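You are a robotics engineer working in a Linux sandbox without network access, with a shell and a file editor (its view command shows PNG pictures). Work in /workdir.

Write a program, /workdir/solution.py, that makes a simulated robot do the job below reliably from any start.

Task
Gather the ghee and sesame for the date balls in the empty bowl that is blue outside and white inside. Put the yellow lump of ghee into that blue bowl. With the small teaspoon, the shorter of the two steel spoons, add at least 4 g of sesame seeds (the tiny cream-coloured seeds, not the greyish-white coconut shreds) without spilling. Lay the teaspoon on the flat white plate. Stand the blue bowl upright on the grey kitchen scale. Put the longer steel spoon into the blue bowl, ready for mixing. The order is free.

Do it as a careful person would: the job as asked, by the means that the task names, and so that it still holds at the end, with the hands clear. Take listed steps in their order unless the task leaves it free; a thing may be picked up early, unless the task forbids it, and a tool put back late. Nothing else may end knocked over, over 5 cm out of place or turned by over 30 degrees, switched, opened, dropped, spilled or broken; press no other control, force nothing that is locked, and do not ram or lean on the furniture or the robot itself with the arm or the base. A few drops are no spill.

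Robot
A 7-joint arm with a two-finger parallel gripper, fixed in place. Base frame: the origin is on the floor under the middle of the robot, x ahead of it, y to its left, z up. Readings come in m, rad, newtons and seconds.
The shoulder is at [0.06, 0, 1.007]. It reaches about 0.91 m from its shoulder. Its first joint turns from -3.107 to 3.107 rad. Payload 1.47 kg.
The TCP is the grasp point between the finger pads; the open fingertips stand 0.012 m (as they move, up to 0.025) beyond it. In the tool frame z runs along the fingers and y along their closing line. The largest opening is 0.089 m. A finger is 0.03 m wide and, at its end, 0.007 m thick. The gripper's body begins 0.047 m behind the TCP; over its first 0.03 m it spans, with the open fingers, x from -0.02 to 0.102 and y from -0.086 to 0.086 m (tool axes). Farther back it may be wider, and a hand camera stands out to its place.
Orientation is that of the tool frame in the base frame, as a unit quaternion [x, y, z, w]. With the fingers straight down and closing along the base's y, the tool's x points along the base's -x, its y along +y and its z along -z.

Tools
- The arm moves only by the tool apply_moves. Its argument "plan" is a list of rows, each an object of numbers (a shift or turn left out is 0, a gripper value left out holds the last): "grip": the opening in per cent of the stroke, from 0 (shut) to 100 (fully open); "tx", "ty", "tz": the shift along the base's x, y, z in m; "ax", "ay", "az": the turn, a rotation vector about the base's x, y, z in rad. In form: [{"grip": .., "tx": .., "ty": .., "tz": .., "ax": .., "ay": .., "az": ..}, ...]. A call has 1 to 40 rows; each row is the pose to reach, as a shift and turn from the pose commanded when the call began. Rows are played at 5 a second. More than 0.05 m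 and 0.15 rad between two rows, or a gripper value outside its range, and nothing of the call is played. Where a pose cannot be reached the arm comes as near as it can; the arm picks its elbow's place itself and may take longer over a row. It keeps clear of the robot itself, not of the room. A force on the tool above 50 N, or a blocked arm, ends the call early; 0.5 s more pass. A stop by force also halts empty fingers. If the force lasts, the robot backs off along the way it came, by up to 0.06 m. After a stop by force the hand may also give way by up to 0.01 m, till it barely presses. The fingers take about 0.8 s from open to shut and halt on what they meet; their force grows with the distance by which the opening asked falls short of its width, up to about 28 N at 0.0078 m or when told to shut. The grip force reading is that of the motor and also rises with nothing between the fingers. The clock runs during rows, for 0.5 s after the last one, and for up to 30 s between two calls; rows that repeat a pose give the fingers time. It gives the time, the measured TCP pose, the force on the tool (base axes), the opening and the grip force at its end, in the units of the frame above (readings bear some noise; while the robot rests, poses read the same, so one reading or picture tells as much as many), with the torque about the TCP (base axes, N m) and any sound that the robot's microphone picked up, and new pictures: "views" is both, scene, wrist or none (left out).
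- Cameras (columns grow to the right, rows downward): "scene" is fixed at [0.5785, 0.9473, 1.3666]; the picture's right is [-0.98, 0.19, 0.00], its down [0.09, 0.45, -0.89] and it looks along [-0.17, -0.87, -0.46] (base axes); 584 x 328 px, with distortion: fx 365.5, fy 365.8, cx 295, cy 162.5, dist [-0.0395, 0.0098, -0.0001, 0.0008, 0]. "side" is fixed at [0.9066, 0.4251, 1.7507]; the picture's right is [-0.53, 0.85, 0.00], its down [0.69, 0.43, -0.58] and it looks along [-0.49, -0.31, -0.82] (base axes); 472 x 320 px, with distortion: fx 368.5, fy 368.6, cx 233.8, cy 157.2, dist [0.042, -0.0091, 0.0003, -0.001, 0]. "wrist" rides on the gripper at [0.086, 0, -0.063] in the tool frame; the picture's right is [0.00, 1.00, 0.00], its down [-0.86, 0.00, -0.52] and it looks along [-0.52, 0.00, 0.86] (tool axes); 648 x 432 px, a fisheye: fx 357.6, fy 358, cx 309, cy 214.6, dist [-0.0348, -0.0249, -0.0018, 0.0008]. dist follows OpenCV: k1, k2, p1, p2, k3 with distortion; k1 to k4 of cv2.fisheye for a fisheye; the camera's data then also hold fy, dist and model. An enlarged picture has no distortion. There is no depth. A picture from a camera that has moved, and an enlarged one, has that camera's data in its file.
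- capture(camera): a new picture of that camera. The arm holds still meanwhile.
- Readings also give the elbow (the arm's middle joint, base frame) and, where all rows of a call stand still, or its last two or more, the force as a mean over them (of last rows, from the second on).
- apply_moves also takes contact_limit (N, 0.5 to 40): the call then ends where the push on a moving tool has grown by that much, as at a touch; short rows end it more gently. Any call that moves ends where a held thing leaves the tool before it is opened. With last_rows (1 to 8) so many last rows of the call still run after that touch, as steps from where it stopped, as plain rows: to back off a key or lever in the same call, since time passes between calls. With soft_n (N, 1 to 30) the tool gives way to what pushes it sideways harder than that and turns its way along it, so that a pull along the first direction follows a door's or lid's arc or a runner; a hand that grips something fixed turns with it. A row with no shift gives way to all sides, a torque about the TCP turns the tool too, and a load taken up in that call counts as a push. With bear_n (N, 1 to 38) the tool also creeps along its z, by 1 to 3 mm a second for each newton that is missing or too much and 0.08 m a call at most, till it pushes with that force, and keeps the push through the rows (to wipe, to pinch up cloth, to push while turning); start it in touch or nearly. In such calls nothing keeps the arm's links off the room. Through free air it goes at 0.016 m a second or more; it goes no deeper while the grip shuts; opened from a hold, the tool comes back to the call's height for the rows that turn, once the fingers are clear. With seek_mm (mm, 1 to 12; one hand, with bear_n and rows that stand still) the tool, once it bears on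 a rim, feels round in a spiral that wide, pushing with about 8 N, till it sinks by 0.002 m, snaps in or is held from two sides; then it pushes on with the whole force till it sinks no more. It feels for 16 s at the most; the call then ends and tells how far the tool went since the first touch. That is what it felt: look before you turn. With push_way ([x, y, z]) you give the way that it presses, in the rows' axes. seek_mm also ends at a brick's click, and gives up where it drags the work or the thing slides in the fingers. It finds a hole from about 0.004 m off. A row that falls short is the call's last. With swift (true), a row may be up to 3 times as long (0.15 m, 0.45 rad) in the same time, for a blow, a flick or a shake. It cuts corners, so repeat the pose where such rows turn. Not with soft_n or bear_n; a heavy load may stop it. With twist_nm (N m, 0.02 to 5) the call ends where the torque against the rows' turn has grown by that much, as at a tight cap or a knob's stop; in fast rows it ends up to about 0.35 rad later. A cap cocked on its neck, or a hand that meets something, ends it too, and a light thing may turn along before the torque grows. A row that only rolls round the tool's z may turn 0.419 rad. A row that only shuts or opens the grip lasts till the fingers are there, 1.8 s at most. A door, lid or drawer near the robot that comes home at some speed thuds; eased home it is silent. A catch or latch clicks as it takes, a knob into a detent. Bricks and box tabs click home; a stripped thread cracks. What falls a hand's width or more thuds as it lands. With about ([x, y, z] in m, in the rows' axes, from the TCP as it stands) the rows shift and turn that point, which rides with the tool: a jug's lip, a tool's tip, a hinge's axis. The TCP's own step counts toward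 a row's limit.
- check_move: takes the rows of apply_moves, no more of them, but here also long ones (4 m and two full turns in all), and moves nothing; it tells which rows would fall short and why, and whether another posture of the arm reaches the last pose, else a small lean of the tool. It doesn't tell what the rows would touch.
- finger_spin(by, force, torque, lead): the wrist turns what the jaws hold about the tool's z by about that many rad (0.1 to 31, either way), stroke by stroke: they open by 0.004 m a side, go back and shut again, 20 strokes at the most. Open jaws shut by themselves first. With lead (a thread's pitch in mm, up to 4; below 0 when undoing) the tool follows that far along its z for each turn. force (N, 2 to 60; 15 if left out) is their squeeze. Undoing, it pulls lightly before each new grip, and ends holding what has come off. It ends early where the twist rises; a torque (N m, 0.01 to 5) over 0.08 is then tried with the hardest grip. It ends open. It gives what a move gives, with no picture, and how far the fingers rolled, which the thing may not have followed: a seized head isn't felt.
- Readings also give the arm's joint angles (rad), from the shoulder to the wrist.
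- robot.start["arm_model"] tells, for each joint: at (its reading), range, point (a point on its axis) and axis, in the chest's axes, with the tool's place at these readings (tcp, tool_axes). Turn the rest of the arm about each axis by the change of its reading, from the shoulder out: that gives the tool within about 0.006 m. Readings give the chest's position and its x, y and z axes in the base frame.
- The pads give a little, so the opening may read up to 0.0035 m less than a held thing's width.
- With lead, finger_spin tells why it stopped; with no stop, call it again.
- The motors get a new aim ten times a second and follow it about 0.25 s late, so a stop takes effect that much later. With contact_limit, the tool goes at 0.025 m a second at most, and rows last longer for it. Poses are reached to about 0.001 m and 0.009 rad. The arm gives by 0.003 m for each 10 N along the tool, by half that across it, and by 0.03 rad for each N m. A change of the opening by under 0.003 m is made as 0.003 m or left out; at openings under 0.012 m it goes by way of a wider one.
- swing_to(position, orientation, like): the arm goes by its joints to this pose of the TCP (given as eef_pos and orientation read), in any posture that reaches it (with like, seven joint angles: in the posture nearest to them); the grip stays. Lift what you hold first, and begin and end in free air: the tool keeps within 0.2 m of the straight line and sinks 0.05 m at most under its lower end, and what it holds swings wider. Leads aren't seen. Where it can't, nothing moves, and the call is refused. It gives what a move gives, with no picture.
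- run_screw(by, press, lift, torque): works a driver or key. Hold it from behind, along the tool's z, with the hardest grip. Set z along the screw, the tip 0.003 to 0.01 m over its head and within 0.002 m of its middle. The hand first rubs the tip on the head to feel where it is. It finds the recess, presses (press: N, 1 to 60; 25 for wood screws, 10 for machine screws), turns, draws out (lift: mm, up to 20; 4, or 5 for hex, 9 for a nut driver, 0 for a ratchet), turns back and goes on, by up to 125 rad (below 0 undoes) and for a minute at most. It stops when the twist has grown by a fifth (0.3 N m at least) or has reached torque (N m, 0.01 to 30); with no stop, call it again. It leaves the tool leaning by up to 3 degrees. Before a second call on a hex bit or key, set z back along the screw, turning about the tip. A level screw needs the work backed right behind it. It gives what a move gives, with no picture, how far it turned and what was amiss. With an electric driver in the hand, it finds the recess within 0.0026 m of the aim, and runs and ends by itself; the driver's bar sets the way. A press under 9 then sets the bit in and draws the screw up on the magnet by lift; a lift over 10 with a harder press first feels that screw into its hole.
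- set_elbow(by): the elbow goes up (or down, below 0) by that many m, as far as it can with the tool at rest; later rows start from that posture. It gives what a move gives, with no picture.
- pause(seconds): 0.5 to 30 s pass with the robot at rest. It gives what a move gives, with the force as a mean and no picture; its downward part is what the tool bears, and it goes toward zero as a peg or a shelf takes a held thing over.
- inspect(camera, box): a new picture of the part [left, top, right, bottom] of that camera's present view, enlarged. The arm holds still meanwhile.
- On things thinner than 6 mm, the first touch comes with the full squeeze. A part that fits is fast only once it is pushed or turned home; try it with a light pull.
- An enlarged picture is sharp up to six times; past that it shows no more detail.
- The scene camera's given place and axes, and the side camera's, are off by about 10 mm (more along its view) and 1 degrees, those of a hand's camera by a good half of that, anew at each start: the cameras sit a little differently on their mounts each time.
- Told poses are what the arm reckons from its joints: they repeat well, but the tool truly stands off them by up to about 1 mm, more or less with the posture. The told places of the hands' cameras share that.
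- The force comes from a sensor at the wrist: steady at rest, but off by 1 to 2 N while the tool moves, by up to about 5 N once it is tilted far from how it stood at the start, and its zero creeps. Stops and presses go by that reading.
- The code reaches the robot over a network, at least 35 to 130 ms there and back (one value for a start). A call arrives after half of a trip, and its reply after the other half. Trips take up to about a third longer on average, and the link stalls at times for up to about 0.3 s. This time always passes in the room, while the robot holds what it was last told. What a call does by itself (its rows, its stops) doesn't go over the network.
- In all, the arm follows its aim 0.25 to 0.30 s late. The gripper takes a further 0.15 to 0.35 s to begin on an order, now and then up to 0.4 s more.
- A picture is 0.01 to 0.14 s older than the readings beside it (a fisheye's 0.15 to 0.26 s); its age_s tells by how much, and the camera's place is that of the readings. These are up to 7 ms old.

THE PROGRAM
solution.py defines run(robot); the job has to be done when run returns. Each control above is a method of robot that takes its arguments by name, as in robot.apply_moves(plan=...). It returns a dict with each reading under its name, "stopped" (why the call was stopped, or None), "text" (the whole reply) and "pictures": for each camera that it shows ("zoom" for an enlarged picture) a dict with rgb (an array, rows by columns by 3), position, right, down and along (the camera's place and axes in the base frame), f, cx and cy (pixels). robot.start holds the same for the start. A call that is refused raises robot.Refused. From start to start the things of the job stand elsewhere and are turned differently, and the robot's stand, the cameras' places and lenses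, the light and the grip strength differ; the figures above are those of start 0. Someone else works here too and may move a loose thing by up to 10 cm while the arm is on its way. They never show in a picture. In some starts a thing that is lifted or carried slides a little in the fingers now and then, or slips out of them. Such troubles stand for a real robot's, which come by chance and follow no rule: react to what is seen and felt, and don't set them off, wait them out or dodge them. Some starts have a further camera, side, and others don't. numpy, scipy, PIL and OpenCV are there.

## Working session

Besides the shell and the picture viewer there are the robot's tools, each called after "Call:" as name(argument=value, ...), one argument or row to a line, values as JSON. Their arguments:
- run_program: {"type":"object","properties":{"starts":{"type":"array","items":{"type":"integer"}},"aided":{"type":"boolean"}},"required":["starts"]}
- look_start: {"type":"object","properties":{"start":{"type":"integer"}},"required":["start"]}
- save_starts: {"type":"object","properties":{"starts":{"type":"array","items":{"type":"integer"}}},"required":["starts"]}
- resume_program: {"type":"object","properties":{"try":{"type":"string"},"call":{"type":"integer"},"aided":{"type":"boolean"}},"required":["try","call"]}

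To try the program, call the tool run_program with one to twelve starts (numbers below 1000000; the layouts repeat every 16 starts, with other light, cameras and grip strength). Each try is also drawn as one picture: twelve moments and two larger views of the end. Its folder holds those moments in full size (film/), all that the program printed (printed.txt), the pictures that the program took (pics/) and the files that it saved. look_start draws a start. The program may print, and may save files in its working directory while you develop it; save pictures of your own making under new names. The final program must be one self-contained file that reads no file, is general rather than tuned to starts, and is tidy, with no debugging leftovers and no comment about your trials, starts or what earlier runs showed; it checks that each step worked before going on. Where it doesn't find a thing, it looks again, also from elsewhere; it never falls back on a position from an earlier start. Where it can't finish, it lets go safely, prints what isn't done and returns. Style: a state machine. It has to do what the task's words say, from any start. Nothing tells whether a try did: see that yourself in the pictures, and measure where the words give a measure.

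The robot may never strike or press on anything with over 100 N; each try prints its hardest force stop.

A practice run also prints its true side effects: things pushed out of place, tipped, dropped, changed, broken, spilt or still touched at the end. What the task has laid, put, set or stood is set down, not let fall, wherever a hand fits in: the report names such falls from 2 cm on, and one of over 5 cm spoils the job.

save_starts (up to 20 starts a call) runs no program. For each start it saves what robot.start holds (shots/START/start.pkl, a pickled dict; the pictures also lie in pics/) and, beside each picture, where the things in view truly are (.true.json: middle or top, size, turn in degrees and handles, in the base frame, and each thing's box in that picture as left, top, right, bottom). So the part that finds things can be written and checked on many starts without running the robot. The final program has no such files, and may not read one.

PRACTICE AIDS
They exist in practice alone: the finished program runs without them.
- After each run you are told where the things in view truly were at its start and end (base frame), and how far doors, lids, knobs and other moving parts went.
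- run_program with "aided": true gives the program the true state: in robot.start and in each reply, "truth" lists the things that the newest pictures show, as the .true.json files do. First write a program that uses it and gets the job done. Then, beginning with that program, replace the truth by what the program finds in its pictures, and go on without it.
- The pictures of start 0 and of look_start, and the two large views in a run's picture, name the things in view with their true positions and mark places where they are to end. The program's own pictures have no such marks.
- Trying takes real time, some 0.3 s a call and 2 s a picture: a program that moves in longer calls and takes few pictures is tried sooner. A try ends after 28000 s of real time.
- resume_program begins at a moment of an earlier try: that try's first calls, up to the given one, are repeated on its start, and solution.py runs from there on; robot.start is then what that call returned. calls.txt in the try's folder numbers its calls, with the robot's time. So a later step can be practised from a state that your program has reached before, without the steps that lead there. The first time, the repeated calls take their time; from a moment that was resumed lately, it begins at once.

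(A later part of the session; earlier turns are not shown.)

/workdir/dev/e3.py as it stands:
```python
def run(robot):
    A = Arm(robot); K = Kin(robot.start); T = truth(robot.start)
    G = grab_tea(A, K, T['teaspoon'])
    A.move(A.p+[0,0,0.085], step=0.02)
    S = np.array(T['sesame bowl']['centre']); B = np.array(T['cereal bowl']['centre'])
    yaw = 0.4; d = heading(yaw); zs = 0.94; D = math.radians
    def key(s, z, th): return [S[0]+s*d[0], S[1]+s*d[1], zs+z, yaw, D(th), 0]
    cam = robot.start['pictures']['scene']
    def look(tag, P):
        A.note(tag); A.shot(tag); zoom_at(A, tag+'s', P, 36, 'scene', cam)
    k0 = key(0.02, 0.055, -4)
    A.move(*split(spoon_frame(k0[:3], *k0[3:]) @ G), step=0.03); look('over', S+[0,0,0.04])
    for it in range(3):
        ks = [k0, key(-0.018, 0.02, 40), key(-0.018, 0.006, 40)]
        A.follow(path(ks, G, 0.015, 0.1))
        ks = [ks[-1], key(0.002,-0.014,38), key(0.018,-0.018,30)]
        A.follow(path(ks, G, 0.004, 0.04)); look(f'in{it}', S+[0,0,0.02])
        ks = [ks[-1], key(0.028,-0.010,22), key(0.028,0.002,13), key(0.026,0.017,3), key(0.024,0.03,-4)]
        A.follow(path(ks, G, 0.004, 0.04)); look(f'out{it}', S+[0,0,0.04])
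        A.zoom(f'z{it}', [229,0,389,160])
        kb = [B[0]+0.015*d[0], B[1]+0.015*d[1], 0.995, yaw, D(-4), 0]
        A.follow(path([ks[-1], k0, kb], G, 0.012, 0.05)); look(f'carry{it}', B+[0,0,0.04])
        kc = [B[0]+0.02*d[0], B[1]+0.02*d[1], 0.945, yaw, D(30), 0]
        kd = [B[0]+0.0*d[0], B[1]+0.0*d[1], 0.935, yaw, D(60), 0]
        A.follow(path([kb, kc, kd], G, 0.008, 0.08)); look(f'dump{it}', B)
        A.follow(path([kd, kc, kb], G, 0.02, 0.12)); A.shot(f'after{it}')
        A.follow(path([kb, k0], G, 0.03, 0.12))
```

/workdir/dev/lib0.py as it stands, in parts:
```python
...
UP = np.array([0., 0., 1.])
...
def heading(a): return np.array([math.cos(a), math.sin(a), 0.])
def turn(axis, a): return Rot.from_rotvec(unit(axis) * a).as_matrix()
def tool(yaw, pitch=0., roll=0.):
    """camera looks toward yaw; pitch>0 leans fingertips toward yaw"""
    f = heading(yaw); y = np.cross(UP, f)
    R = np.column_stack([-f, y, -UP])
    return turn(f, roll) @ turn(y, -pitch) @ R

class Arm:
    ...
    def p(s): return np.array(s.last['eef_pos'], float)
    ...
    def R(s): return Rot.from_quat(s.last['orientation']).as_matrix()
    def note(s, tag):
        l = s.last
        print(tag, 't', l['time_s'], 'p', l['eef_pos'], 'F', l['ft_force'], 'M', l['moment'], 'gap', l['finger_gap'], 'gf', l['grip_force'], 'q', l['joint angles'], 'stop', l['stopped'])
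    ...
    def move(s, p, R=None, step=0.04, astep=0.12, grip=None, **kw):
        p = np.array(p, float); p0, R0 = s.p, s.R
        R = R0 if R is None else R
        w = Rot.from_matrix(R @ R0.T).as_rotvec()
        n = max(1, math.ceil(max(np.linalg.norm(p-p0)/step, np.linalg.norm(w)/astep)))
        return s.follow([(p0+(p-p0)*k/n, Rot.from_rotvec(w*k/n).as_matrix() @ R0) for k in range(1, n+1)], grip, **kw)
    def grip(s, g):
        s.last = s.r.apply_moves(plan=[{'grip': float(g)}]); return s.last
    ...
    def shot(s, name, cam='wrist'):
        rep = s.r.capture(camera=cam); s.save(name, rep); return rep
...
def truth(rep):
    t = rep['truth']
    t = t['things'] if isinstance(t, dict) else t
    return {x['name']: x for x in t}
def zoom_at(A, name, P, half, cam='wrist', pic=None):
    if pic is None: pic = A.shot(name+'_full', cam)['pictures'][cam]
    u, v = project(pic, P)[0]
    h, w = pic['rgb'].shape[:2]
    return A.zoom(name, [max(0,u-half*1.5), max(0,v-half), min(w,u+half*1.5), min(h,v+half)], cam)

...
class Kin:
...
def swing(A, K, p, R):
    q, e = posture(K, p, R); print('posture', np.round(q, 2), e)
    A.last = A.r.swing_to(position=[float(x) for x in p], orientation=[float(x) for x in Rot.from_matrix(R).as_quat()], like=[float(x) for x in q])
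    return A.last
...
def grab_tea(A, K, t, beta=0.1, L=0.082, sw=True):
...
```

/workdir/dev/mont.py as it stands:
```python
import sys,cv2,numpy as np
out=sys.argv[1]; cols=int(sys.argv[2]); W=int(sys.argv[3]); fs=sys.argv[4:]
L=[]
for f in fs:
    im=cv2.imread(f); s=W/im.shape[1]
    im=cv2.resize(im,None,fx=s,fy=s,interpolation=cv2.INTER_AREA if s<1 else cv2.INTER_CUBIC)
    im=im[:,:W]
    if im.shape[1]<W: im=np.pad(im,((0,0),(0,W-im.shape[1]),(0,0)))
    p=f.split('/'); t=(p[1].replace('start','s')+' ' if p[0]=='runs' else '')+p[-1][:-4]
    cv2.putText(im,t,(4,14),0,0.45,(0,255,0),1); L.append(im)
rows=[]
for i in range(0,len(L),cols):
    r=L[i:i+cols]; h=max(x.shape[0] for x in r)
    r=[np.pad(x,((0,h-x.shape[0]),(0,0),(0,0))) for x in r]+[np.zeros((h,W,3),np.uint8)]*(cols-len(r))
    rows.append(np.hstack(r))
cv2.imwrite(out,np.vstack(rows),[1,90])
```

View /workdir/v/m.jpg

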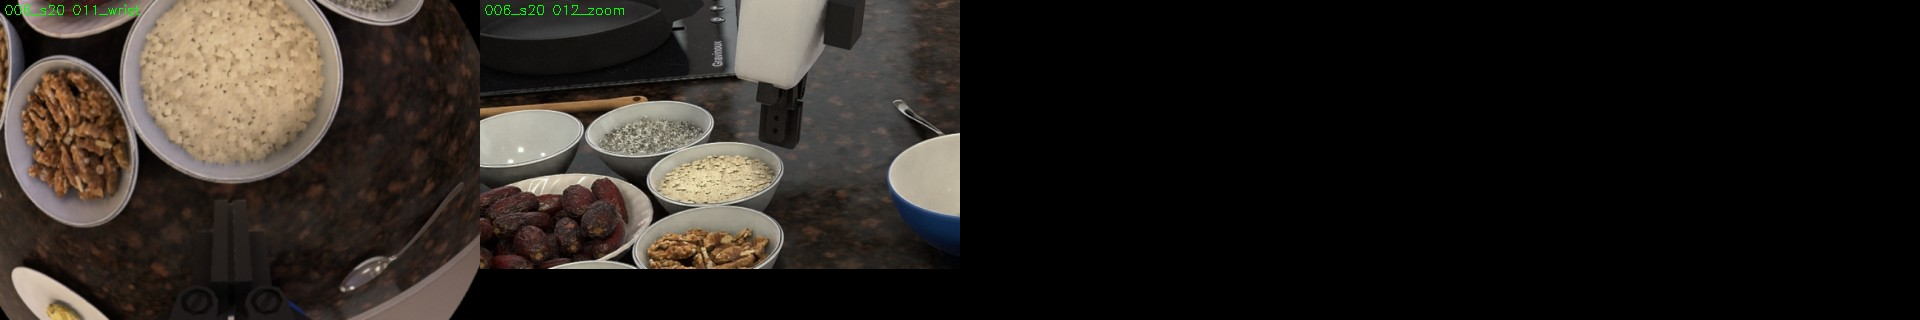

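```bash
cd /workdir/dev; cat > e2.py <<'E'
def run(robot):
    A = Arm(robot); K = Kin(robot.start); T = truth(robot.start)
    t = T['teaspoon']
    out = []
    for it in range(4):
        A.note = lambda tag: None
        G = grab_tea(A, K, t, sw=it == 0); p0 = A.p; R = A.R
        def st(tag):
            r = robot.capture(camera='wrist'); t = truth(r).get('teaspoon')
            out.append(f"{it} {tag} t={A.last['time_s']} gap={A.last['finger_gap']} gf={A.last['grip_force']} z={A.p[2]} {(A.last['stopped'] or '')[:40]} {t and (np.round(A.R.T @ (np.array(t['centre'])-A.p), 4), t['tilt'], t['yaw'])}")
            return t
        st('shut')
        for dp in ([0,0,0.06],[-0.1,-0.2,0.1],[0,0,0.02]):
            A.move(p0 + dp, R, step=0.02); t = st('m')
            if A.last['finger_gap'] < 0.002: break
        else: A.move(p0+[0,0,0.0], R, step=0.005)
        A.grip(30); A.move(p0+[0,0,0.08]); t = st('end')
        if t is None: break
    print('\n'.join(out))
E
cat lib0.py e2.py > ../solution.py
```

```text
(no output)
```

Call:
run_program(
  starts=[20,21,24,27],
  aided=true,
)

```text
start 20: the program ran to its end; ended at 49 s after 45 calls; force stops 0; side effects: none; picture: runs/007_start20/film.png
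truly, at the start (base frame, m): ghee lump middle [0.284, 0.354, 0.919]; cereal bowl middle [0.445, 0.154, 0.934], turned 151.0 degrees; teaspoon middle [0.493, 0.512, 0.907], turned 52.0 degrees; sesame bowl middle [0.653, 0.249, 0.925], turned -45.0 degrees; side plate middle [0.283, 0.354, 0.91], turned -45.0 degrees; kitchen scale pan top [0.39, 0.632, 0.918], turned -41.0 degrees; spoon middle [0.592, 0.017, 0.909], turned 148.0 degrees
truly, at the end (base frame, m): ghee lump middle [0.284, 0.354, 0.919]; cereal bowl middle [0.445, 0.154, 0.934], turned 151.0 degrees; teaspoon middle [0.508, 0.606, 0.907], turned 54.0 degrees; sesame bowl middle [0.653, 0.249, 0.925], turned -45.0 degrees; side plate middle [0.283, 0.354, 0.91], turned -45.0 degrees; kitchen scale pan top [0.39, 0.632, 0.918], turned -41.0 degrees; spoon middle [0.592, 0.017, 0.909], turned 148.0 degrees; kitchen scale middle [0.378, 0.619, 0.909], turned -41.0 degrees; kitchen scale tare button middle [0.363, 0.518, 0.919], slid to -0.0 (shut 0.0, open 0.002); pistachio bowl middle [0.596, 0.449, 0.925], turned -45.0 degrees; pulse key middle [0.559, 0.758, 0.931], slid to -0.0 (shut 0.0, open 0.002); cashew bowl middle [0.687, 0.52, 0.925], turned -45.0 degrees; walnut piece middle [0.579, 0.375, 0.931], turned -45.0 degrees; walnut piece middle [0.539, 0.354, 0.932], turned -19.0 degrees; walnut piece middle [0.583, 0.362, 0.934], turned -48.0 degrees; walnut piece middle [0.557, 0.353, 0.927], turned -20.0 degrees
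truly, parts that move: kitchen scale tare button slides from 0 (shut) to 2 (open) mm: -0 at the start, -0 to -0 on the way, -0 at the end; pulse key slides from 0 (shut) to 2 (open) mm: -0 at the start, -0 to -0 on the way, -0 at the end
posture [ 0.87  0.58  0.    1.15  0.    1.31 -0.04] 1.252435219493212e-07
0 shut t=10.9 gap=0.0 gf=22.9 z=0.9273  (array([ 0.0948, -0.0467,  0.0299]), 5, 54.0)
0 m t=12.5 gap=0.0 gf=22.6 z=0.9867  (array([ 0.0895, -0.0467,  0.0891]), 5, 54.0)
0 end t=15.1 gap=0.0268 gf=0.1 z=1.0068  (array([ 0.0874, -0.0467,  0.1091]), 5, 54.0)
1 shut t=24.0 gap=0.0 gf=22.8 z=0.9531  (array([ 0.0257, -0.0067,  0.049 ]), 5, 54.0)
1 m t=25.0 gap=0.0 gf=22.5 z=0.9557  (array([ 0.0271, -0.0073,  0.0517]), 5, 54.0)
1 end t=27.5 gap=0.0268 gf=0.1 z=0.9606  (array([ 0.0272, -0.007 ,  0.0567]), 5, 54.0)
2 shut t=34.3 gap=0.0 gf=22.7 z=0.9427  (array([ 0.0244, -0.003 ,  0.0384]), 5, 54.0)
2 m t=35.3 gap=0.0 gf=22.7 z=0.9427  (array([ 0.0244, -0.003 ,  0.0384]), 5, 54.0)
2 end t=37.8 gap=0.0268 gf=0.1 z=0.9478  (array([ 0.0255, -0.0037,  0.0436]), 5, 54.0)
3 shut t=45.0 gap=0.0 gf=22.7 z=0.9355  (array([ 0.0229, -0.0024,  0.031 ]), 5, 54.0)
3 m t=46.0 gap=0.0 gf=22.6 z=0.9355  (array([ 0.0229, -0.0024,  0.031 ]), 5, 54.0)
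3 end t=48.7 gap=0.0268 gf=0.2 z=0.9441  (array([ 0.0238, -0.0015,  0.0398]), 5, 54.0)

start 21: the program ran to its end; ended at 83 s after 65 calls; force stops 0; side effects: none; picture: runs/007_start21/film.png
truly, at the start (base frame, m): ghee lump middle [0.284, 0.354, 0.919]; cereal bowl middle [0.384, 0.147, 0.934], turned -115.0 degrees; teaspoon middle [0.496, 0.512, 0.907], turned 32.0 degrees; sesame bowl middle [0.653, 0.249, 0.925], turned -45.0 degrees; side plate middle [0.283, 0.354, 0.91], turned -45.0 degrees; kitchen scale pan top [0.39, 0.632, 0.918], turned -41.0 degrees; spoon middle [0.728, 0.008, 0.909], turned 147.0 degrees; kitchen scale tare button middle [0.363, 0.518, 0.919], slid to -0.0 (shut 0.0, open 0.002)
truly, at the end (base frame, m): ghee lump middle [0.284, 0.354, 0.919]; cereal bowl middle [0.384, 0.147, 0.934], turned -115.0 degrees; teaspoon middle [0.498, 0.511, 0.907], turned 31.0 degrees; sesame bowl middle [0.653, 0.249, 0.925], turned -45.0 degrees; side plate middle [0.283, 0.354, 0.91], turned -45.0 degrees; kitchen scale pan top [0.39, 0.632, 0.918], turned -41.0 degrees; spoon middle [0.728, 0.008, 0.909], turned 147.0 degrees; pistachio bowl middle [0.596, 0.449, 0.925], turned -45.0 degrees; kitchen scale tare button middle [0.363, 0.518, 0.919], slid to -0.0 (shut 0.0, open 0.002); walnut piece middle [0.539, 0.354, 0.932], turned -19.0 degrees; walnut piece middle [0.579, 0.375, 0.931], turned -45.0 degrees; walnut piece middle [0.568, 0.363, 0.927], turned -46.0 degrees; kitchen scale middle [0.378, 0.619, 0.909], turned -41.0 degrees; walnut piece middle [0.557, 0.353, 0.927], turned -20.0 degrees; walnut piece middle [0.583, 0.362, 0.934], turned -48.0 degrees; walnut piece middle [0.544, 0.338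, 0.929], turned -42.0 degrees
truly, parts that move: kitchen scale tare button slides from 0 (shut) to 2 (open) mm: -0 at the start, -0 to -0 on the way, -0 at the end
posture [ 0.88  0.6  -0.    1.12 -0.03  1.33  0.33] 8.860280521421929e-07
0 shut t=10.6 gap=0.0076 gf=28.1 z=0.9273  (array([0.0118, 0.    , 0.0216]), 1, 31.0)
0 m t=12.4 gap=0.0076 gf=27.8 z=0.987  (array([0.0125, 0.    , 0.0214]), 1, 31.0)
0 m t=16.4 gap=0.0076 gf=27.6 z=1.0282  (array([ 0.0127, -0.0002,  0.0216]), 1, 31.0)
0 m t=20.4 gap=0.0076 gf=27.3 z=0.9468  (array([0.0126, 0.0001, 0.0212]), 1, 31.0)
0 end t=24.8 gap=0.0267 gf=0.1 z=1.0066  (array([0.0043, 0.0003, 0.1005]), 0, 32.0)
1 shut t=31.6 gap=0.0076 gf=28.1 z=0.9271  (array([ 0.0123, -0.0002,  0.0215]), 1, 31.0)
1 m t=33.2 gap=0.0076 gf=27.9 z=0.9862  (array([ 0.0129, -0.    ,  0.0206]), 1, 31.0)
1 m t=36.6 gap=0.0076 gf=28.3 z=1.0277  (array([ 0.0124, -0.0001,  0.0211]), 1, 31.0)
1 m t=40.0 gap=0.0076 gf=28.2 z=0.9465  (array([ 0.0123, -0.0003,  0.021 ]), 1, 31.0)
1 end t=43.9 gap=0.0267 gf=0.1 z=1.0054  (array([ 0.006 , -0.0004,  0.0995]), 0, 31.0)
2 shut t=50.5 gap=0.0076 gf=27.8 z=0.9269  (array([ 0.0115, -0.0006,  0.0213]), 1, 31.0)
2 m t=51.9 gap=0.0076 gf=27.8 z=0.9856  (array([ 0.0122, -0.0008,  0.02  ]), 1, 31.0)
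2 m t=55.1 gap=0.0076 gf=27.7 z=1.0278  (array([ 0.0115, -0.0005,  0.0211]), 2, 31.0)
2 m t=58.4 gap=0.0076 gf=27.2 z=0.9474  (array([0.011 , 0.0001, 0.0218]), 2, 31.0)
2 end t=63.6 gap=0.0267 gf=0.1 z=1.0072  (array([4.400e-03, 1.000e-04, 1.012e-01]), 0, 31.0)
3 shut t=70.0 gap=0.0076 gf=28.5 z=0.9273  (array([ 0.0121, -0.0006,  0.0216]), 0, 31.0)
3 m t=71.7 gap=0.0076 gf=28.4 z=0.9865  (array([0.0125, 0.0001, 0.0209]), 1, 31.0)
3 m t=75.1 gap=0.0076 gf=27.6 z=1.0277  (array([ 0.0117, -0.0002,  0.0219]), 1, 31.0)
3 m t=78.3 gap=0.0076 gf=28.1 z=0.9482  (array([0.0117, 0.    , 0.0226]), 1, 31.0)
3 end t=82.8 gap=0.0267 gf=0.0 z=1.0073  (array([0.0045, 0.0009, 0.1013]), 0, 31.0)

start 24: the program ran to its end; ended at 80 s after 65 calls; force stops 0; side effects: none; picture: runs/007_start24/film.png
truly, at the start (base frame, m): ghee lump middle [0.284, 0.354, 0.919]; cereal bowl middle [0.419, 0.151, 0.934], turned -91.0 degrees; teaspoon middle [0.427, 0.477, 0.907], turned 37.0 degrees; sesame bowl middle [0.653, 0.249, 0.925], turned -45.0 degrees; side plate middle [0.283, 0.354, 0.91], turned -45.0 degrees; kitchen scale pan top [0.39, 0.632, 0.918], turned -41.0 degrees; spoon middle [0.724, 0.036, 0.909], turned 164.0 degrees; kitchen scale tare button middle [0.363, 0.518, 0.919], slid to -0.0 (shut 0.0, open 0.002)
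truly, at the end (base frame, m): ghee lump middle [0.284, 0.354, 0.919]; cereal bowl middle [0.419, 0.151, 0.934], turned -91.0 degrees; teaspoon middle [0.426, 0.477, 0.907], turned 36.0 degrees; sesame bowl middle [0.653, 0.249, 0.925], turned -45.0 degrees; side plate middle [0.283, 0.354, 0.91], turned -45.0 degrees; kitchen scale pan top [0.39, 0.632, 0.918], turned -41.0 degrees; spoon middle [0.724, 0.036, 0.909], turned 164.0 degrees; kitchen scale tare button middle [0.363, 0.518, 0.919], slid to -0.0 (shut 0.0, open 0.002); kitchen scale middle [0.378, 0.619, 0.909], turned -41.0 degrees; walnut piece middle [0.539, 0.354, 0.932], turned -19.0 degrees; walnut piece middle [0.544, 0.338, 0.929], turned -42.0 degrees; walnut piece middle [0.557, 0.353, 0.927], turned -20.0 degrees; pistachio bowl middle [0.596, 0.449, 0.925], turned -45.0 degrees; walnut piece middle [0.568, 0.363, 0.927], turned -46.0 degrees; walnut piece middle [0.579, 0.375, 0.931], turned -45.0 degrees; walnut piece middle [0.583, 0.362, 0.934], turned -48.0 degrees
truly, parts that move: kitchen scale tare button slides from 0 (shut) to 2 (open) mm: -0 at the start, -0 to -0 on the way, -0 at the end
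posture [ 0.93  0.31 -0.    1.56 -0.03  1.18  0.3 ] 9.953871005136228e-07
0 shut t=9.9 gap=0.0076 gf=23.6 z=0.9275  (array([ 0.0124, -0.0002,  0.0219]), 1, 37.0)
0 m t=11.5 gap=0.0076 gf=24.0 z=0.9876  (array([0.0116, 0.0004, 0.0219]), 1, 36.0)
0 m t=14.8 gap=0.0076 gf=23.7 z=1.027  (array([0.0123, 0.0005, 0.0214]), 1, 36.0)
0 m t=18.0 gap=0.0076 gf=23.8 z=0.9484  (array([0.0114, 0.0002, 0.0218]), 1, 36.0)
0 end t=22.6 gap=0.0272 gf=0.0 z=1.0072  (array([0.0041, 0.0004, 0.1012]), 0, 36.0)
1 shut t=29.2 gap=0.0076 gf=23.7 z=0.9274  (array([ 0.0128, -0.0003,  0.0218]), 1, 36.0)
1 m t=30.9 gap=0.0076 gf=23.9 z=0.9873  (array([0.0124, 0.0002, 0.0217]), 1, 36.0)
1 m t=34.1 gap=0.0076 gf=24.0 z=1.0269  (array([ 0.0129, -0.0004,  0.0213]), 1, 36.0)
1 m t=37.4 gap=0.0076 gf=24.4 z=0.9478  (array([ 0.013 , -0.    ,  0.0222]), 2, 36.0)
1 end t=41.6 gap=0.0272 gf=0.1 z=1.007  (array([ 0.0045, -0.0003,  0.101 ]), 0, 36.0)
2 shut t=48.2 gap=0.0076 gf=24.2 z=0.9276  (array([0.0122, 0.    , 0.0219]), 0, 36.0)
2 m t=49.8 gap=0.0076 gf=23.8 z=0.9873  (array([0.0129, 0.0004, 0.0217]), 0, 36.0)
2 m t=53.1 gap=0.0076 gf=23.9 z=1.0271  (array([0.0134, 0.0001, 0.0215]), 0, 36.0)
2 m t=56.4 gap=0.0076 gf=23.8 z=0.9485  (array([0.0124, 0.0003, 0.0229]), 0, 36.0)
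2 end t=61.0 gap=0.0272 gf=0.0 z=1.0074  (array([5.000e-03, 1.000e-04, 1.014e-01]), 0, 36.0)
3 shut t=67.2 gap=0.0076 gf=23.9 z=0.9275  (array([ 0.0131, -0.0002,  0.0219]), 1, 36.0)
3 m t=68.9 gap=0.0076 gf=23.9 z=0.9866  (array([ 0.0136, -0.    ,  0.021 ]), 1, 36.0)
3 m t=72.1 gap=0.0076 gf=24.2 z=1.0276  (array([ 0.0124, -0.0001,  0.022 ]), 1, 36.0)
3 m t=75.4 gap=0.0076 gf=24.4 z=0.9481  (array([ 0.0128, -0.0008,  0.0225]), 1, 36.0)
3 end t=79.8 gap=0.0272 gf=0.0 z=1.0067  (array([ 0.0041, -0.001 ,  0.1006]), 0, 36.0)

start 27: the program ran to its end; ended at 74 s after 65 calls; force stops 0; side effects: none; picture: runs/007_start27/film.png
truly, at the start (base frame, m): ghee lump middle [0.284, 0.354, 0.919]; cereal bowl middle [0.511, 0.125, 0.934], turned 140.0 degrees; teaspoon middle [0.449, 0.499, 0.907], turned 49.0 degrees; sesame bowl middle [0.653, 0.249, 0.925], turned -45.0 degrees; side plate middle [0.283, 0.354, 0.91], turned -45.0 degrees; kitchen scale pan top [0.39, 0.632, 0.918], turned -41.0 degrees; spoon middle [0.67, 0.007, 0.909], turned 149.0 degrees; kitchen scale tare button middle [0.363, 0.518, 0.919], slid to -0.0 (shut 0.0, open 0.002); walnut piece middle [0.539, 0.354, 0.932], turned -19.0 degrees; walnut piece middle [0.544, 0.338, 0.929], turned -42.0 degrees; walnut piece middle [0.557, 0.353, 0.927], turned -20.0 degrees; walnut half middle [0.561, 0.325, 0.933], turned -46.0 degrees; kitchen scale middle [0.378, 0.619, 0.909], turned -41.0 degrees; walnut half middle [0.562, 0.307, 0.93], turned -54.0 degrees; walnut piece middle [0.568, 0.363, 0.927], turned -46.0 degrees; walnut piece middle [0.579, 0.375, 0.931], turned -45.0 degrees
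truly, at the end (base frame, m): ghee lump middle [0.284, 0.354, 0.919]; cereal bowl middle [0.511, 0.125, 0.934], turned 140.0 degrees; teaspoon middle [0.448, 0.499, 0.907], turned 49.0 degrees; sesame bowl middle [0.653, 0.249, 0.925], turned -45.0 degrees; side plate middle [0.283, 0.354, 0.91], turned -45.0 degrees; kitchen scale pan top [0.39, 0.632, 0.918], turned -41.0 degrees; spoon middle [0.67, 0.007, 0.909], turned 149.0 degrees; kitchen scale tare button middle [0.363, 0.518, 0.919], slid to -0.0 (shut 0.0, open 0.002); kitchen scale middle [0.378, 0.619, 0.909], turned -41.0 degrees; walnut piece middle [0.539, 0.354, 0.932], turned -19.0 degrees; pistachio bowl middle [0.596, 0.449, 0.925], turned -45.0 degrees; walnut piece middle [0.579, 0.375, 0.931], turned -45.0 degrees; walnut piece middle [0.557, 0.353, 0.927], turned -20.0 degrees; walnut piece middle [0.568, 0.363, 0.927], turned -46.0 degrees; walnut piece middle [0.544, 0.338, 0.929], turned -42.0 degrees; walnut piece middle [0.583, 0.362, 0.934], turned -48.0 degrees
truly, parts that move: kitchen scale tare button slides from 0 (shut) to 2 (open) mm: -0 at the start, -0 to -0 on the way, -0 at the end
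posture [ 0.91  0.42 -0.    1.4  -0.01  1.22  0.06] 1.880598445487832e-07
0 shut t=9.8 gap=0.0075 gf=27.9 z=0.9275  (array([ 0.0123, -0.    ,  0.0218]), 1, 49.0)
0 m t=11.2 gap=0.0075 gf=27.8 z=0.9878  (array([0.0118, 0.0002, 0.0221]), 1, 49.0)
0 m t=14.3 gap=0.0075 gf=28.4 z=1.0259  (array([ 0.012 , -0.0008,  0.0212]), 1, 49.0)
0 m t=17.4 gap=0.0075 gf=27.8 z=0.9488  (array([ 0.0115, -0.0003,  0.0221]), 1, 49.0)
0 end t=21.5 gap=0.0269 gf=0.0 z=1.0073  (array([ 0.0032, -0.0005,  0.1011]), 0, 49.0)
1 shut t=27.2 gap=0.0075 gf=28.2 z=0.9277  (array([0.012 , 0.0001, 0.022 ]), 1, 49.0)
1 m t=28.7 gap=0.0075 gf=27.6 z=0.9879  (array([ 0.0122, -0.0003,  0.0222]), 1, 49.0)
1 m t=31.9 gap=0.0075 gf=28.0 z=1.0269  (array([ 0.0121, -0.0003,  0.0212]), 1, 49.0)
1 m t=35.0 gap=0.0075 gf=28.0 z=0.9475  (array([ 0.0115, -0.0007,  0.0218]), 1, 49.0)
1 end t=38.6 gap=0.0269 gf=0.0 z=1.007  (array([0.0036, 0.0008, 0.1009]), 0, 49.0)
2 shut t=44.6 gap=0.0075 gf=27.8 z=0.9278  (array([ 0.0118, -0.0003,  0.0222]), 1, 49.0)
2 m t=46.2 gap=0.0075 gf=27.8 z=0.9881  (array([0.0117, 0.0003, 0.0225]), 1, 49.0)
2 m t=49.3 gap=0.0075 gf=28.0 z=1.0258  (array([ 0.0123, -0.001 ,  0.0212]), 1, 49.0)
2 m t=52.4 gap=0.0075 gf=27.7 z=0.9484  (array([ 0.0118, -0.0009,  0.0218]), 1, 49.0)
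2 end t=56.4 gap=0.0272 gf=0.0 z=1.0079  (array([0.0035, 0.0003, 0.1018]), 0, 49.0)
3 shut t=62.5 gap=0.0075 gf=27.7 z=0.9275  (array([0.0121, 0.0001, 0.0218]), 1, 49.0)
3 m t=63.9 gap=0.0075 gf=27.9 z=0.9869  (array([ 0.0118, -0.0001,  0.0222]), 1, 49.0)
3 m t=67.0 gap=0.0075 gf=28.3 z=1.028  (array([ 0.0116, -0.    ,  0.0223]), 1, 48.0)
3 m t=70.2 gap=0.0075 gf=27.7 z=0.9474  (array([ 0.0114, -0.0003,  0.0217]), 1, 48.0)
3 end t=74.1 gap=0.0272 gf=0.1 z=1.0075  (array([ 0.0058, -0.0003,  0.1016]), 0, 49.0)
```

```bash
cd /workdir/dev; sed -i 's/yaw = 0.4; d = heading/yaw = -1.1; d = heading/' e3.py; sed -i 's/G = grab_tea(A, K, T\[.teaspoon.\])/G = grab_tea(A, K, T["teaspoon"], beta=0.15)/' e3.py
sed -i 's/kc = \[B.*/kc = [B[0]+0.02*d[0], B[1]+0.02*d[1], 0.955, yaw, D(35), 0]/; s/kd = \[B.*/kd = [B[0]+0.0*d[0], B[1]+0.0*d[1], 0.962, yaw, D(65), 0]/' e3.py
cat lib0.py e3.py > ../solution.py
```

```text
(no output)
```

Call:
run_program(
  starts=[21],
  aided=true,
)

```text
start 21: the program ran to its end; ended at 97 s after 61 calls; force stops 0; side effects: teaspoon is still touched; picture: runs/008_start21/film.png
truly, at the start (base frame, m): ghee lump middle [0.284, 0.354, 0.919]; cereal bowl middle [0.384, 0.147, 0.934], turned -115.0 degrees; teaspoon middle [0.496, 0.512, 0.907], turned 32.0 degrees; sesame bowl middle [0.653, 0.249, 0.925], turned -45.0 degrees; side plate middle [0.283, 0.354, 0.91], turned -45.0 degrees; kitchen scale pan top [0.39, 0.632, 0.918], turned -41.0 degrees; spoon middle [0.728, 0.008, 0.909], turned 147.0 degrees; kitchen scale tare button middle [0.363, 0.518, 0.919], slid to -0.0 (shut 0.0, open 0.002)
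truly, at the end (base frame, m): ghee lump middle [0.284, 0.354, 0.919]; cereal bowl middle [0.384, 0.147, 0.934], turned -115.0 degrees; teaspoon middle [0.631, 0.293, 0.988], turned -63.0 degrees; sesame bowl middle [0.653, 0.249, 0.925], turned -45.0 degrees; side plate middle [0.283, 0.354, 0.91], turned -45.0 degrees; kitchen scale pan top [0.39, 0.632, 0.918], turned -41.0 degrees; spoon middle [0.728, 0.008, 0.909], turned 147.0 degrees; walnut piece middle [0.611, 0.315, 0.935], turned -64.0 degrees; walnut piece middle [0.619, 0.332, 0.937], turned -36.0 degrees; walnut piece middle [0.605, 0.323, 0.935], turned -31.0 degrees; walnut half middle [0.604, 0.346, 0.941], turned -46.0 degrees; walnut piece middle [0.599, 0.309, 0.929], turned -34.0 degrees; walnut half middle [0.585, 0.316, 0.932], turned -54.0 degrees; walnut piece middle [0.593, 0.301, 0.926], turned -44.0 degrees; walnut piece middle [0.582, 0.298, 0.927], turned -21.0 degrees; date middle [0.679, 0.354, 0.946], turned -44.0 degrees
truly, parts that move: kitchen scale tare button slides from 0 (shut) to 2 (open) mm: -0 at the start, -0 to -0 on the way, -0 at the end
posture [ 0.89  0.54 -0.    1.22 -0.05  1.23  0.34] 1.5003963688546681e-06
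shut t 10.5 p [0.4823, 0.5037, 0.928] F [-0.3, 0.2, 0.4] M [-0.03, -0.06, -0.01] gap 0.0076 gf 28.0 q [0.881, 0.574, 0.012, 1.4, -0.068, 1.033, 0.361] stop None
over t 15.6 p [0.6231, 0.309, 1.0087] F [-0.5, 0.7, 0.1] M [-0.07, -0.06, 0.01] gap 0.0076 gf 27.3 q [0.768, 0.696, -0.337, 0.977, -0.01, 1.511, 1.606] stop None
in0 t 21.6 p [0.6316, 0.2911, 0.9808] F [-0.2, 0.2, 0.8] M [-0.04, -0.04, -0.01] gap 0.0076 gf 27.6 q [0.426, 0.668, -0.15, 1.096, 0.464, 1.464, 1.333] stop None
out0 t 26.1 p [0.624, 0.3054, 0.9831] F [-0.1, 0.1, -0.2] M [-0.01, -0.01, 0.0] gap 0.0076 gf 28.2 q [0.764, 0.674, -0.323, 1.087, -0.014, 1.422, 1.611] stop None
carry0 t 32.8 p [0.3516, 0.2117, 1.0078] F [0.1, 0.1, 0.0] M [0.02, 0.04, 0.0] gap 0.0076 gf 28.2 q [1.04, -0.36, -0.248, 2.265, -0.295, 1.314, 1.998] stop None
dump0 t 37.0 p [0.3757, 0.1642, 1.0486] F [0.6, -0.2, 0.5] M [-0.06, -0.01, 0.04] gap 0.0076 gf 28.1 q [1.271, -0.513, -1.14, 2.234, 0.492, 1.431, 1.201] stop None
in1 t 48.8 p [0.6323, 0.2899, 0.982] F [-0.1, 0.4, 0.7] M [-0.07, -0.03, 0.0] gap 0.0076 gf 27.8 q [0.44, 0.674, -0.182, 1.086, 0.483, 1.477, 1.323] stop None
out1 t 53.2 p [0.6246, 0.3059, 0.9827] F [-0.3, -0.2, 0.1] M [0.04, -0.03, 0.01] gap 0.0076 gf 27.6 q [0.787, 0.675, -0.356, 1.093, 0.002, 1.415, 1.607] stop None
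carry1 t 59.9 p [0.3511, 0.2114, 1.0084] F [0.1, -0.1, -0.2] M [0.03, 0.02, 0.01] gap 0.0076 gf 28.3 q [1.059, -0.365, -0.262, 2.267, -0.305, 1.316, 2.002] stop None
dump1 t 64.1 p [0.3758, 0.1643, 1.048] F [0.3, 0.3, 0.8] M [-0.14, -0.06, 0.04] gap 0.0076 gf 27.8 q [1.278, -0.52, -1.147, 2.238, 0.49, 1.426, 1.21] stop None
in2 t 76.0 p [0.6317, 0.2914, 0.9804] F [0.0, 0.2, 0.7] M [-0.06, -0.02, 0.01] gap 0.0076 gf 28.2 q [0.443, 0.674, -0.183, 1.089, 0.487, 1.475, 1.326] stop None
out2 t 80.4 p [0.6248, 0.3045, 0.9835] F [-0.1, -0.4, -0.5] M [0.06, 0.0, 0.02] gap 0.0076 gf 27.9 q [0.785, 0.672, -0.358, 1.096, 0.005, 1.414, 1.597] stop None
carry2 t 87.1 p [0.3509, 0.2115, 1.0071] F [-0.3, -0.2, 0.2] M [0.05, -0.03, 0.01] gap 0.0076 gf 28.1 q [1.07, -0.356, -0.272, 2.262, -0.302, 1.323, 2.004] stop None
dump2 t 91.2 p [0.376, 0.1647, 1.0486] F [0.2, 0.1, 0.6] M [-0.09, -0.06, 0.02] gap 0.0076 gf 28.1 q [1.295, -0.545, -1.152, 2.239, 0.471, 1.414, 1.232] stop None
```

```bash
cd /workdir; R=$(ls -d runs/* | tail -1); cat $R/printed.txt | cut -c1-200;  python3 dev/mont.py v/m.jpg 4 480 $(ls $R/pics/*.png | grep -v /000_ | head -22)
```

```text
posture [ 0.89  0.54 -0.    1.22 -0.05  1.23  0.34] 1.5003963688546681e-06
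shut t 10.5 p [0.4823, 0.5037, 0.928] F [-0.3, 0.2, 0.4] M [-0.03, -0.06, -0.01] gap 0.0076 gf 28.0 q [0.881, 0.574, 0.012, 1.4, -0.068, 1.033, 0.361] stop None
over t 15.6 p [0.6231, 0.309, 1.0087] F [-0.5, 0.7, 0.1] M [-0.07, -0.06, 0.01] gap 0.0076 gf 27.3 q [0.768, 0.696, -0.337, 0.977, -0.01, 1.511, 1.606] stop None
in0 t 21.6 p [0.6316, 0.2911, 0.9808] F [-0.2, 0.2, 0.8] M [-0.04, -0.04, -0.01] gap 0.0076 gf 27.6 q [0.426, 0.668, -0.15, 1.096, 0.464, 1.464, 1.333] stop None
out0 t 26.1 p [0.624, 0.3054, 0.9831] F [-0.1, 0.1, -0.2] M [-0.01, -0.01, 0.0] gap 0.0076 gf 28.2 q [0.764, 0.674, -0.323, 1.087, -0.014, 1.422, 1.611] stop None
carry0 t 32.8 p [0.3516, 0.2117, 1.0078] F [0.1, 0.1, 0.0] M [0.02, 0.04, 0.0] gap 0.0076 gf 28.2 q [1.04, -0.36, -0.248, 2.265, -0.295, 1.314, 1.998] stop None
dump0 t 37.0 p [0.3757, 0.1642, 1.0486] F [0.6, -0.2, 0.5] M [-0.06, -0.01, 0.04] gap 0.0076 gf 28.1 q [1.271, -0.513, -1.14, 2.234, 0.492, 1.431, 1.201] stop None
in1 t 48.8 p [0.6323, 0.2899, 0.982] F [-0.1, 0.4, 0.7] M [-0.07, -0.03, 0.0] gap 0.0076 gf 27.8 q [0.44, 0.674, -0.182, 1.086, 0.483, 1.477, 1.323] stop None
out1 t 53.2 p [0.6246, 0.3059, 0.9827] F [-0.3, -0.2, 0.1] M [0.04, -0.03, 0.01] gap 0.0076 gf 27.6 q [0.787, 0.675, -0.356, 1.093, 0.002, 1.415, 1.607] stop None
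carry1 t 59.9 p [0.3511, 0.2114, 1.0084] F [0.1, -0.1, -0.2] M [0.03, 0.02, 0.01] gap 0.0076 gf 28.3 q [1.059, -0.365, -0.262, 2.267, -0.305, 1.316, 2.002] stop None
dump1 t 64.1 p [0.3758, 0.1643, 1.048] F [0.3, 0.3, 0.8] M [-0.14, -0.06, 0.04] gap 0.0076 gf 27.8 q [1.278, -0.52, -1.147, 2.238, 0.49, 1.426, 1.21] stop None
in2 t 76.0 p [0.6317, 0.2914, 0.9804] F [0.0, 0.2, 0.7] M [-0.06, -0.02, 0.01] gap 0.0076 gf 28.2 q [0.443, 0.674, -0.183, 1.089, 0.487, 1.475, 1.326] stop None
out2 t 80.4 p [0.6248, 0.3045, 0.9835] F [-0.1, -0.4, -0.5] M [0.06, 0.0, 0.02] gap 0.0076 gf 27.9 q [0.785, 0.672, -0.358, 1.096, 0.005, 1.414, 1.597] stop None
carry2 t 87.1 p [0.3509, 0.2115, 1.0071] F [-0.3, -0.2, 0.2] M [0.05, -0.03, 0.01] gap 0.0076 gf 28.1 q [1.07, -0.356, -0.272, 2.262, -0.302, 1.323, 2.004] stop None
dump2 t 91.2 p [0.376, 0.1647, 1.0486] F [0.2, 0.1, 0.6] M [-0.09, -0.06, 0.02] gap 0.0076 gf 28.1 q [1.295, -0.545, -1.152, 2.239, 0.471, 1.414, 1.232] stop None
```

View /workdir/v/m.jpg

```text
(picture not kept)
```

```bash
cd /workdir/dev; cat > e4.py <<'E'
def bowl_to_scale(A, K, B, P, look):
    az = math.atan2(B[1], B[0]-0.06); az2 = math.atan2(P[1], P[0]-0.06); lean = 0.31
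    def pose(c, z, a):
        R = tool(a+math.pi/2, 0, 0); R = turn(np.cross(UP, heading(a)), -lean) @ R
        rim = np.array([c[0], c[1], z+0.068]) - 0.0735*heading(a)
        return rim + R[:, 2]*0.004, R
    p, R = pose(B, 0.9, az)
    swing(A, K, p - R[:,2]*0.08, R); A.grip(35)
    A.move(p, R, step=0.01, contact_limit=5); A.note('at rim')
    A.grip(0); A.note('shut'); look('rim', B)
    A.move(*pose(B, 0.96, az), step=0.015); A.note('lift'); look('lift', B+[0,0,0.06]); print(truth(A.shot('x')).get('cereal bowl'))
    A.move(*pose(P, 0.96, az2), step=0.03); A.note('over')
    A.move(*pose(P, 0.93, az2), step=0.015); A.note('over')
    A.move(*pose(P, 0.905, az2), step=0.003, contact_limit=3); A.note('down'); print(pose(P, 0.918, az2)[0])
    A.grip(35); A.move(A.p - A.R[:,2]*0.09); A.note('free'); look('scale', P+[0,0,0.03]); print(truth(A.shot('x')).get('cereal bowl'))
def read_scale(A, K, P):
    disp = np.array(P) - 0.1*heading(math.radians(49))
    R = tool(math.radians(49)+0.3, 0.0); along = R @ np.array([-0.52, 0, 0.854])
    swing(A, K, disp - along*0.3 - R @ np.array([0.086, 0, -0.063]), R)
    zoom_at(A, 'disp', disp+[0.03,0.03,0], 90)
def run(robot):
    A = Arm(robot); K = Kin(robot.start); T = truth(robot.start)
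    cam = robot.start['pictures']['scene']
    def look(tag, P): zoom_at(A, tag+'s', P, 36, 'scene', cam)
    g = np.array(T['ghee lump']['centre']); B = np.array(T['cereal bowl']['centre']); P = np.array(T['kitchen scale pan']['top'])
    R = tool(math.radians(45)+math.pi/2)
    swing(A, K, np.array([g[0], g[1], 1.02]), R)
    A.move([g[0], g[1], 0.933], R, step=0.01, contact_limit=5); A.note('down')
    for gap in np.arange(0.070, 0.035, -0.0032):
        A.grip(gap/0.0889*100); A.note(round(gap, 4))
        if A.last['grip_force'] > 3: break
    look('ghee', g)
    A.move(A.p+[0,0,0.08], step=0.015); A.note('lift'); look('ghee2', g+[0,0,0.08]); print(truth(A.shot('x')).get('ghee lump'))
    t = B + 0.018*R[:,0]
    A.move([t[0], t[1], 1.015], step=0.03); A.note('over')
    A.move([t[0], t[1], 0.925], step=0.005, contact_limit=1.5); A.note('in'); look('gheein', B)
    A.grip((A.last['finger_gap']+0.016)/0.0889*100); A.note('open')
    A.move([t[0], t[1], 1.06], step=0.02); A.note('up'); print(truth(A.shot('x')).get('ghee lump'))
    bowl_to_scale(A, K, B, P, look)
    read_scale(A, K, P)
E
cat lib0.py e4.py > ../solution.py
```

```text
(no output)
```

Call:
run_program(
  starts=[21],
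  aided=true,
)

```text
start 21: the program ran to its end; ended at 59 s after 40 calls; force stops 0; side effects: none; picture: runs/009_start21/film.png
truly, at the start (base frame, m): ghee lump middle [0.284, 0.354, 0.919]; cereal bowl middle [0.384, 0.147, 0.934], turned -115.0 degrees; teaspoon middle [0.496, 0.512, 0.907], turned 32.0 degrees; sesame bowl middle [0.653, 0.249, 0.925], turned -45.0 degrees; side plate middle [0.283, 0.354, 0.91], turned -45.0 degrees; kitchen scale pan top [0.39, 0.632, 0.918], turned -41.0 degrees; spoon middle [0.728, 0.008, 0.909], turned 147.0 degrees; kitchen scale tare button middle [0.363, 0.518, 0.919], slid to -0.0 (shut 0.0, open 0.002)
truly, at the end (base frame, m): ghee lump middle [0.404, 0.634, 0.94]; cereal bowl middle [0.391, 0.634, 0.952], turned -76.0 degrees; teaspoon middle [0.496, 0.512, 0.907], turned 32.0 degrees; sesame bowl middle [0.653, 0.249, 0.925], turned -45.0 degrees; side plate middle [0.283, 0.354, 0.91], turned -45.0 degrees; kitchen scale pan top [0.39, 0.632, 0.918], turned -41.0 degrees; spoon middle [0.728, 0.008, 0.909], turned 147.0 degrees; kitchen scale tare button middle [0.363, 0.518, 0.919], slid to -0.0 (shut 0.0, open 0.002); kitchen scale middle [0.378, 0.619, 0.909], turned -41.0 degrees; walnut piece middle [0.539, 0.354, 0.932], turned -19.0 degrees; walnut piece middle [0.544, 0.338, 0.929], turned -42.0 degrees; walnut piece middle [0.564, 0.373, 0.928], turned 1.0 degrees; walnut piece middle [0.557, 0.353, 0.927], turned -20.0 degrees; walnut piece middle [0.568, 0.363, 0.927], turned -46.0 degrees; walnut piece middle [0.579, 0.375, 0.931], turned -45.0 degrees; pistachio bowl middle [0.596, 0.449, 0.925], turned -45.0 degrees
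truly, parts that move: kitchen scale tare button slides from 0 (shut) to 2 (open) mm: -0 at the start, -0 to -0 on the way, -0 at the end; pulse key slides from 0 (shut) to 2 (open) mm: -0 at the start, -0 to -0 on the way, -0 at the end
[-0.4, -0.1, 0.2] M [0.0, -0.01, -0.01] gap 0.042 gf 2.7 q [0.759, -0.354, -0.356, 2.452, -0.134, 1.026, 1.278] stop stopped in row 18: the force on the tool changed by as much as was asked; the commanded pose now lies on the row's line, as far along as the tool got
open t 33.6 p [0.3964, 0.1347, 0.9415] F [-1.3, 0.4, 1.8] M [0.02, 0.0, -0.01] gap 0.0575 gf 0.1 q [0.759, -0.356, -0.356, 2.45, -0.134, 1.028, 1.278] stop None
up t 35.5 p [0.3965, 0.1339, 1.0588] F [0.2, -0.2, 0.0] M [0.03, 0.02, 0.0] gap 0.058 gf 0.0 q [0.737, -0.419, -0.293, 2.168, -0.113, 1.377, 1.274] stop None
{'name': 'ghee lump', 'centre': [0.395, 0.138, 0.922], 'corners': [[0.422, 0.14, 0.926], [0.388, 0.167, 0.919], [0.363, 0.141, 0.918], [0.399, 0.11, 0.92]], 'top_z': 0.941}
posture [ 0.43 -1.08 -0.    2.7  -0.    1.22  1.57] 4.306113660316868e-07
at rim t 42.5 p [0.318, 0.1167, 0.9636] F [-0.4, 0.1, 0.6] M [-0.01, -0.03, -0.01] gap 0.0308 gf 0.0 q [0.387, -0.976, 0.035, 2.88, 0.042, 0.93, 1.532] stop None
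shut t 44.0 p [0.318, 0.1165, 0.9636] F [-0.1, -0.6, 0.6] M [0.01, -0.02, -0.07] gap 0.0127 gf 27.6 q [0.387, -0.977, 0.035, 2.882, 0.042, 0.929, 1.532] stop None
lift t 45.8 p [0.3184, 0.1174, 1.0248] F [0.0, -0.3, -3.5] M [-0.07, 0.28, 0.01] gap 0.0127 gf 28.5 q [0.393, -0.974, 0.023, 2.702, 0.03, 1.112, 1.545] stop None
{'name': 'cereal bowl', 'centre': [0.386, 0.148, 0.994], 'size': [0.15, 0.148, 0.068], 'yaw': -114.0, 'tilt': 1, 'foot_top_z': [0.958, 1.03]}
over t 49.9 p [0.3569, 0.5682, 1.0245] F [-0.3, 0.0, -2.7] M [-0.24, 0.09, -0.01] gap 0.0127 gf 27.5 q [0.695, 0.356, 0.476, 1.559, -0.211, 0.955, 1.693] stop None
over t 51.2 p [0.3567, 0.5677, 0.9937] F [-0.2, 0.2, -3.4] M [-0.29, 0.1, -0.01] gap 0.0127 gf 28.5 q [0.695, 0.37, 0.468, 1.628, -0.22, 0.874, 1.705] stop None
down t 53.3 p [0.3567, 0.5674, 0.982] F [0.0, -0.1, -1.2] M [-0.07, 0.02, 0.0] gap 0.0127 gf 28.1 q [0.695, 0.375, 0.463, 1.656, -0.225, 0.838, 1.709] stop stopped in row 7: the force on the tool changed by as much as was asked; the commanded pose now lies on the row's line, as far along as the tool got
[0.35654505 0.5679287  0.98219067]
free t 56.0 p [0.3435, 0.5439, 1.0683] F [0.0, -0.1, 0.4] M [-0.01, 0.0, 0.01] gap 0.0312 gf 0.0 q [0.668, 0.243, 0.487, 1.578, -0.145, 1.042, 1.66] stop None
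{'name': 'cereal bowl', 'centre': [0.391, 0.634, 0.952], 'size': [0.15, 0.148, 0.068], 'yaw': -76.0, 'tilt': 0, 'foot_top_z': [0.918, 0.986]}
posture [ 1.28  0.27 -0.2   1.28  0.05  1.59  3.  ] 0.02205518413166001
```

```bash
cd /workdir; R=$(ls -d runs/* | tail -1); cat $R/printed.txt | cut -c1-130 | head -20;  python3 dev/mont.py v/m.jpg 4 400 $(ls $R/pics/*.png | grep -v /000_ | head -22)
```

```text
posture [ 1.01 -0.2   0.    2.1   0.    1.24  1.79] 5.020163586797044e-08
down t 9.2 p [0.2837, 0.3536, 0.9331] F [0.0, 0.0, 0.3] M [0.01, 0.0, 0.0] gap 0.0888 gf 0.1 q [0.958, -0.133, 0.047, 2.29, 0.007,
0.07 t 10.7 p [0.2839, 0.3536, 0.9333] F [0.1, -0.2, 0.5] M [0.04, 0.01, 0.0] gap 0.07 gf 0.0 q [0.958, -0.131, 0.044, 2.285, 0.01
0.0668 t 12.1 p [0.2838, 0.3536, 0.9333] F [0.0, -0.1, 0.5] M [0.02, 0.0, 0.0] gap 0.0668 gf 0.1 q [0.958, -0.131, 0.044, 2.285, 0
0.0636 t 13.5 p [0.2838, 0.3536, 0.9333] F [0.0, -0.1, 0.5] M [0.03, 0.0, 0.01] gap 0.064 gf 0.0 q [0.958, -0.131, 0.044, 2.285, 0
0.0604 t 14.9 p [0.2838, 0.3536, 0.9333] F [0.1, -0.2, 0.5] M [0.03, 0.01, 0.01] gap 0.0601 gf 0.0 q [0.958, -0.131, 0.044, 2.285,
0.0572 t 16.3 p [0.2838, 0.3536, 0.9333] F [0.0, -0.2, 0.5] M [0.03, 0.0, 0.0] gap 0.0568 gf 0.0 q [0.958, -0.131, 0.044, 2.285, 0
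0.054 t 17.7 p [0.2838, 0.3536, 0.9333] F [-0.1, -0.2, 0.6] M [0.03, 0.0, 0.0] gap 0.054 gf 0.2 q [0.958, -0.131, 0.044, 2.285, 0.
0.0508 t 19.1 p [0.2838, 0.3535, 0.933] F [-0.3, 0.1, 0.0] M [-0.01, -0.05, 0.01] gap 0.054 gf 0.8 q [0.958, -0.129, 0.044, 2.286,
0.0476 t 20.0 p [0.2838, 0.3535, 0.933] F [-0.2, 0.2, 0.3] M [-0.01, -0.04, 0.0] gap 0.048 gf 0.3 q [0.958, -0.129, 0.044, 2.286, 
0.0444 t 21.8 p [0.2839, 0.3536, 0.9333] F [-0.2, 0.1, 0.7] M [-0.01, -0.03, 0.01] gap 0.0448 gf 2.8 q [0.958, -0.131, 0.044, 2.28
0.0412 t 23.1 p [0.2838, 0.3535, 0.9334] F [-0.3, 0.0, 1.2] M [-0.01, -0.03, 0.01] gap 0.042 gf 5.9 q [0.958, -0.131, 0.044, 2.285
lift t 25.1 p [0.2841, 0.3535, 1.013] F [-0.2, 0.0, -0.4] M [-0.01, -0.03, 0.0] gap 0.042 gf 2.1 q [1.021, -0.197, -0.019, 2.119, 
{'name': 'ghee lump', 'centre': [0.284, 0.354, 0.999], 'corners': [[0.311, 0.356, 1.003], [0.277, 0.382, 0.997], [0.252, 0.357, 0.
over t 27.9 p [0.3963, 0.1348, 1.0153] F [0.0, 0.2, -0.2] M [-0.03, -0.01, 0.01] gap 0.042 gf 2.7 q [0.784, -0.415, -0.344, 2.281,
in t 32.0 p [0.3966, 0.1345, 0.941] F [-0.4, -0.1, 0.2] M [0.0, -0.01, -0.01] gap 0.042 gf 2.7 q [0.759, -0.354, -0.356, 2.452, -0
open t 33.6 p [0.3964, 0.1347, 0.9415] F [-1.3, 0.4, 1.8] M [0.02, 0.0, -0.01] gap 0.0575 gf 0.1 q [0.759, -0.356, -0.356, 2.45, -
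up t 35.5 p [0.3965, 0.1339, 1.0588] F [0.2, -0.2, 0.0] M [0.03, 0.02, 0.0] gap 0.058 gf 0.0 q [0.737, -0.419, -0.293, 2.168, -0.1
{'name': 'ghee lump', 'centre': [0.395, 0.138, 0.922], 'corners': [[0.422, 0.14, 0.926], [0.388, 0.167, 0.919], [0.363, 0.141, 0.9
posture [ 0.43 -1.08 -0.    2.7  -0.    1.22  1.57] 4.306113660316868e-07
```

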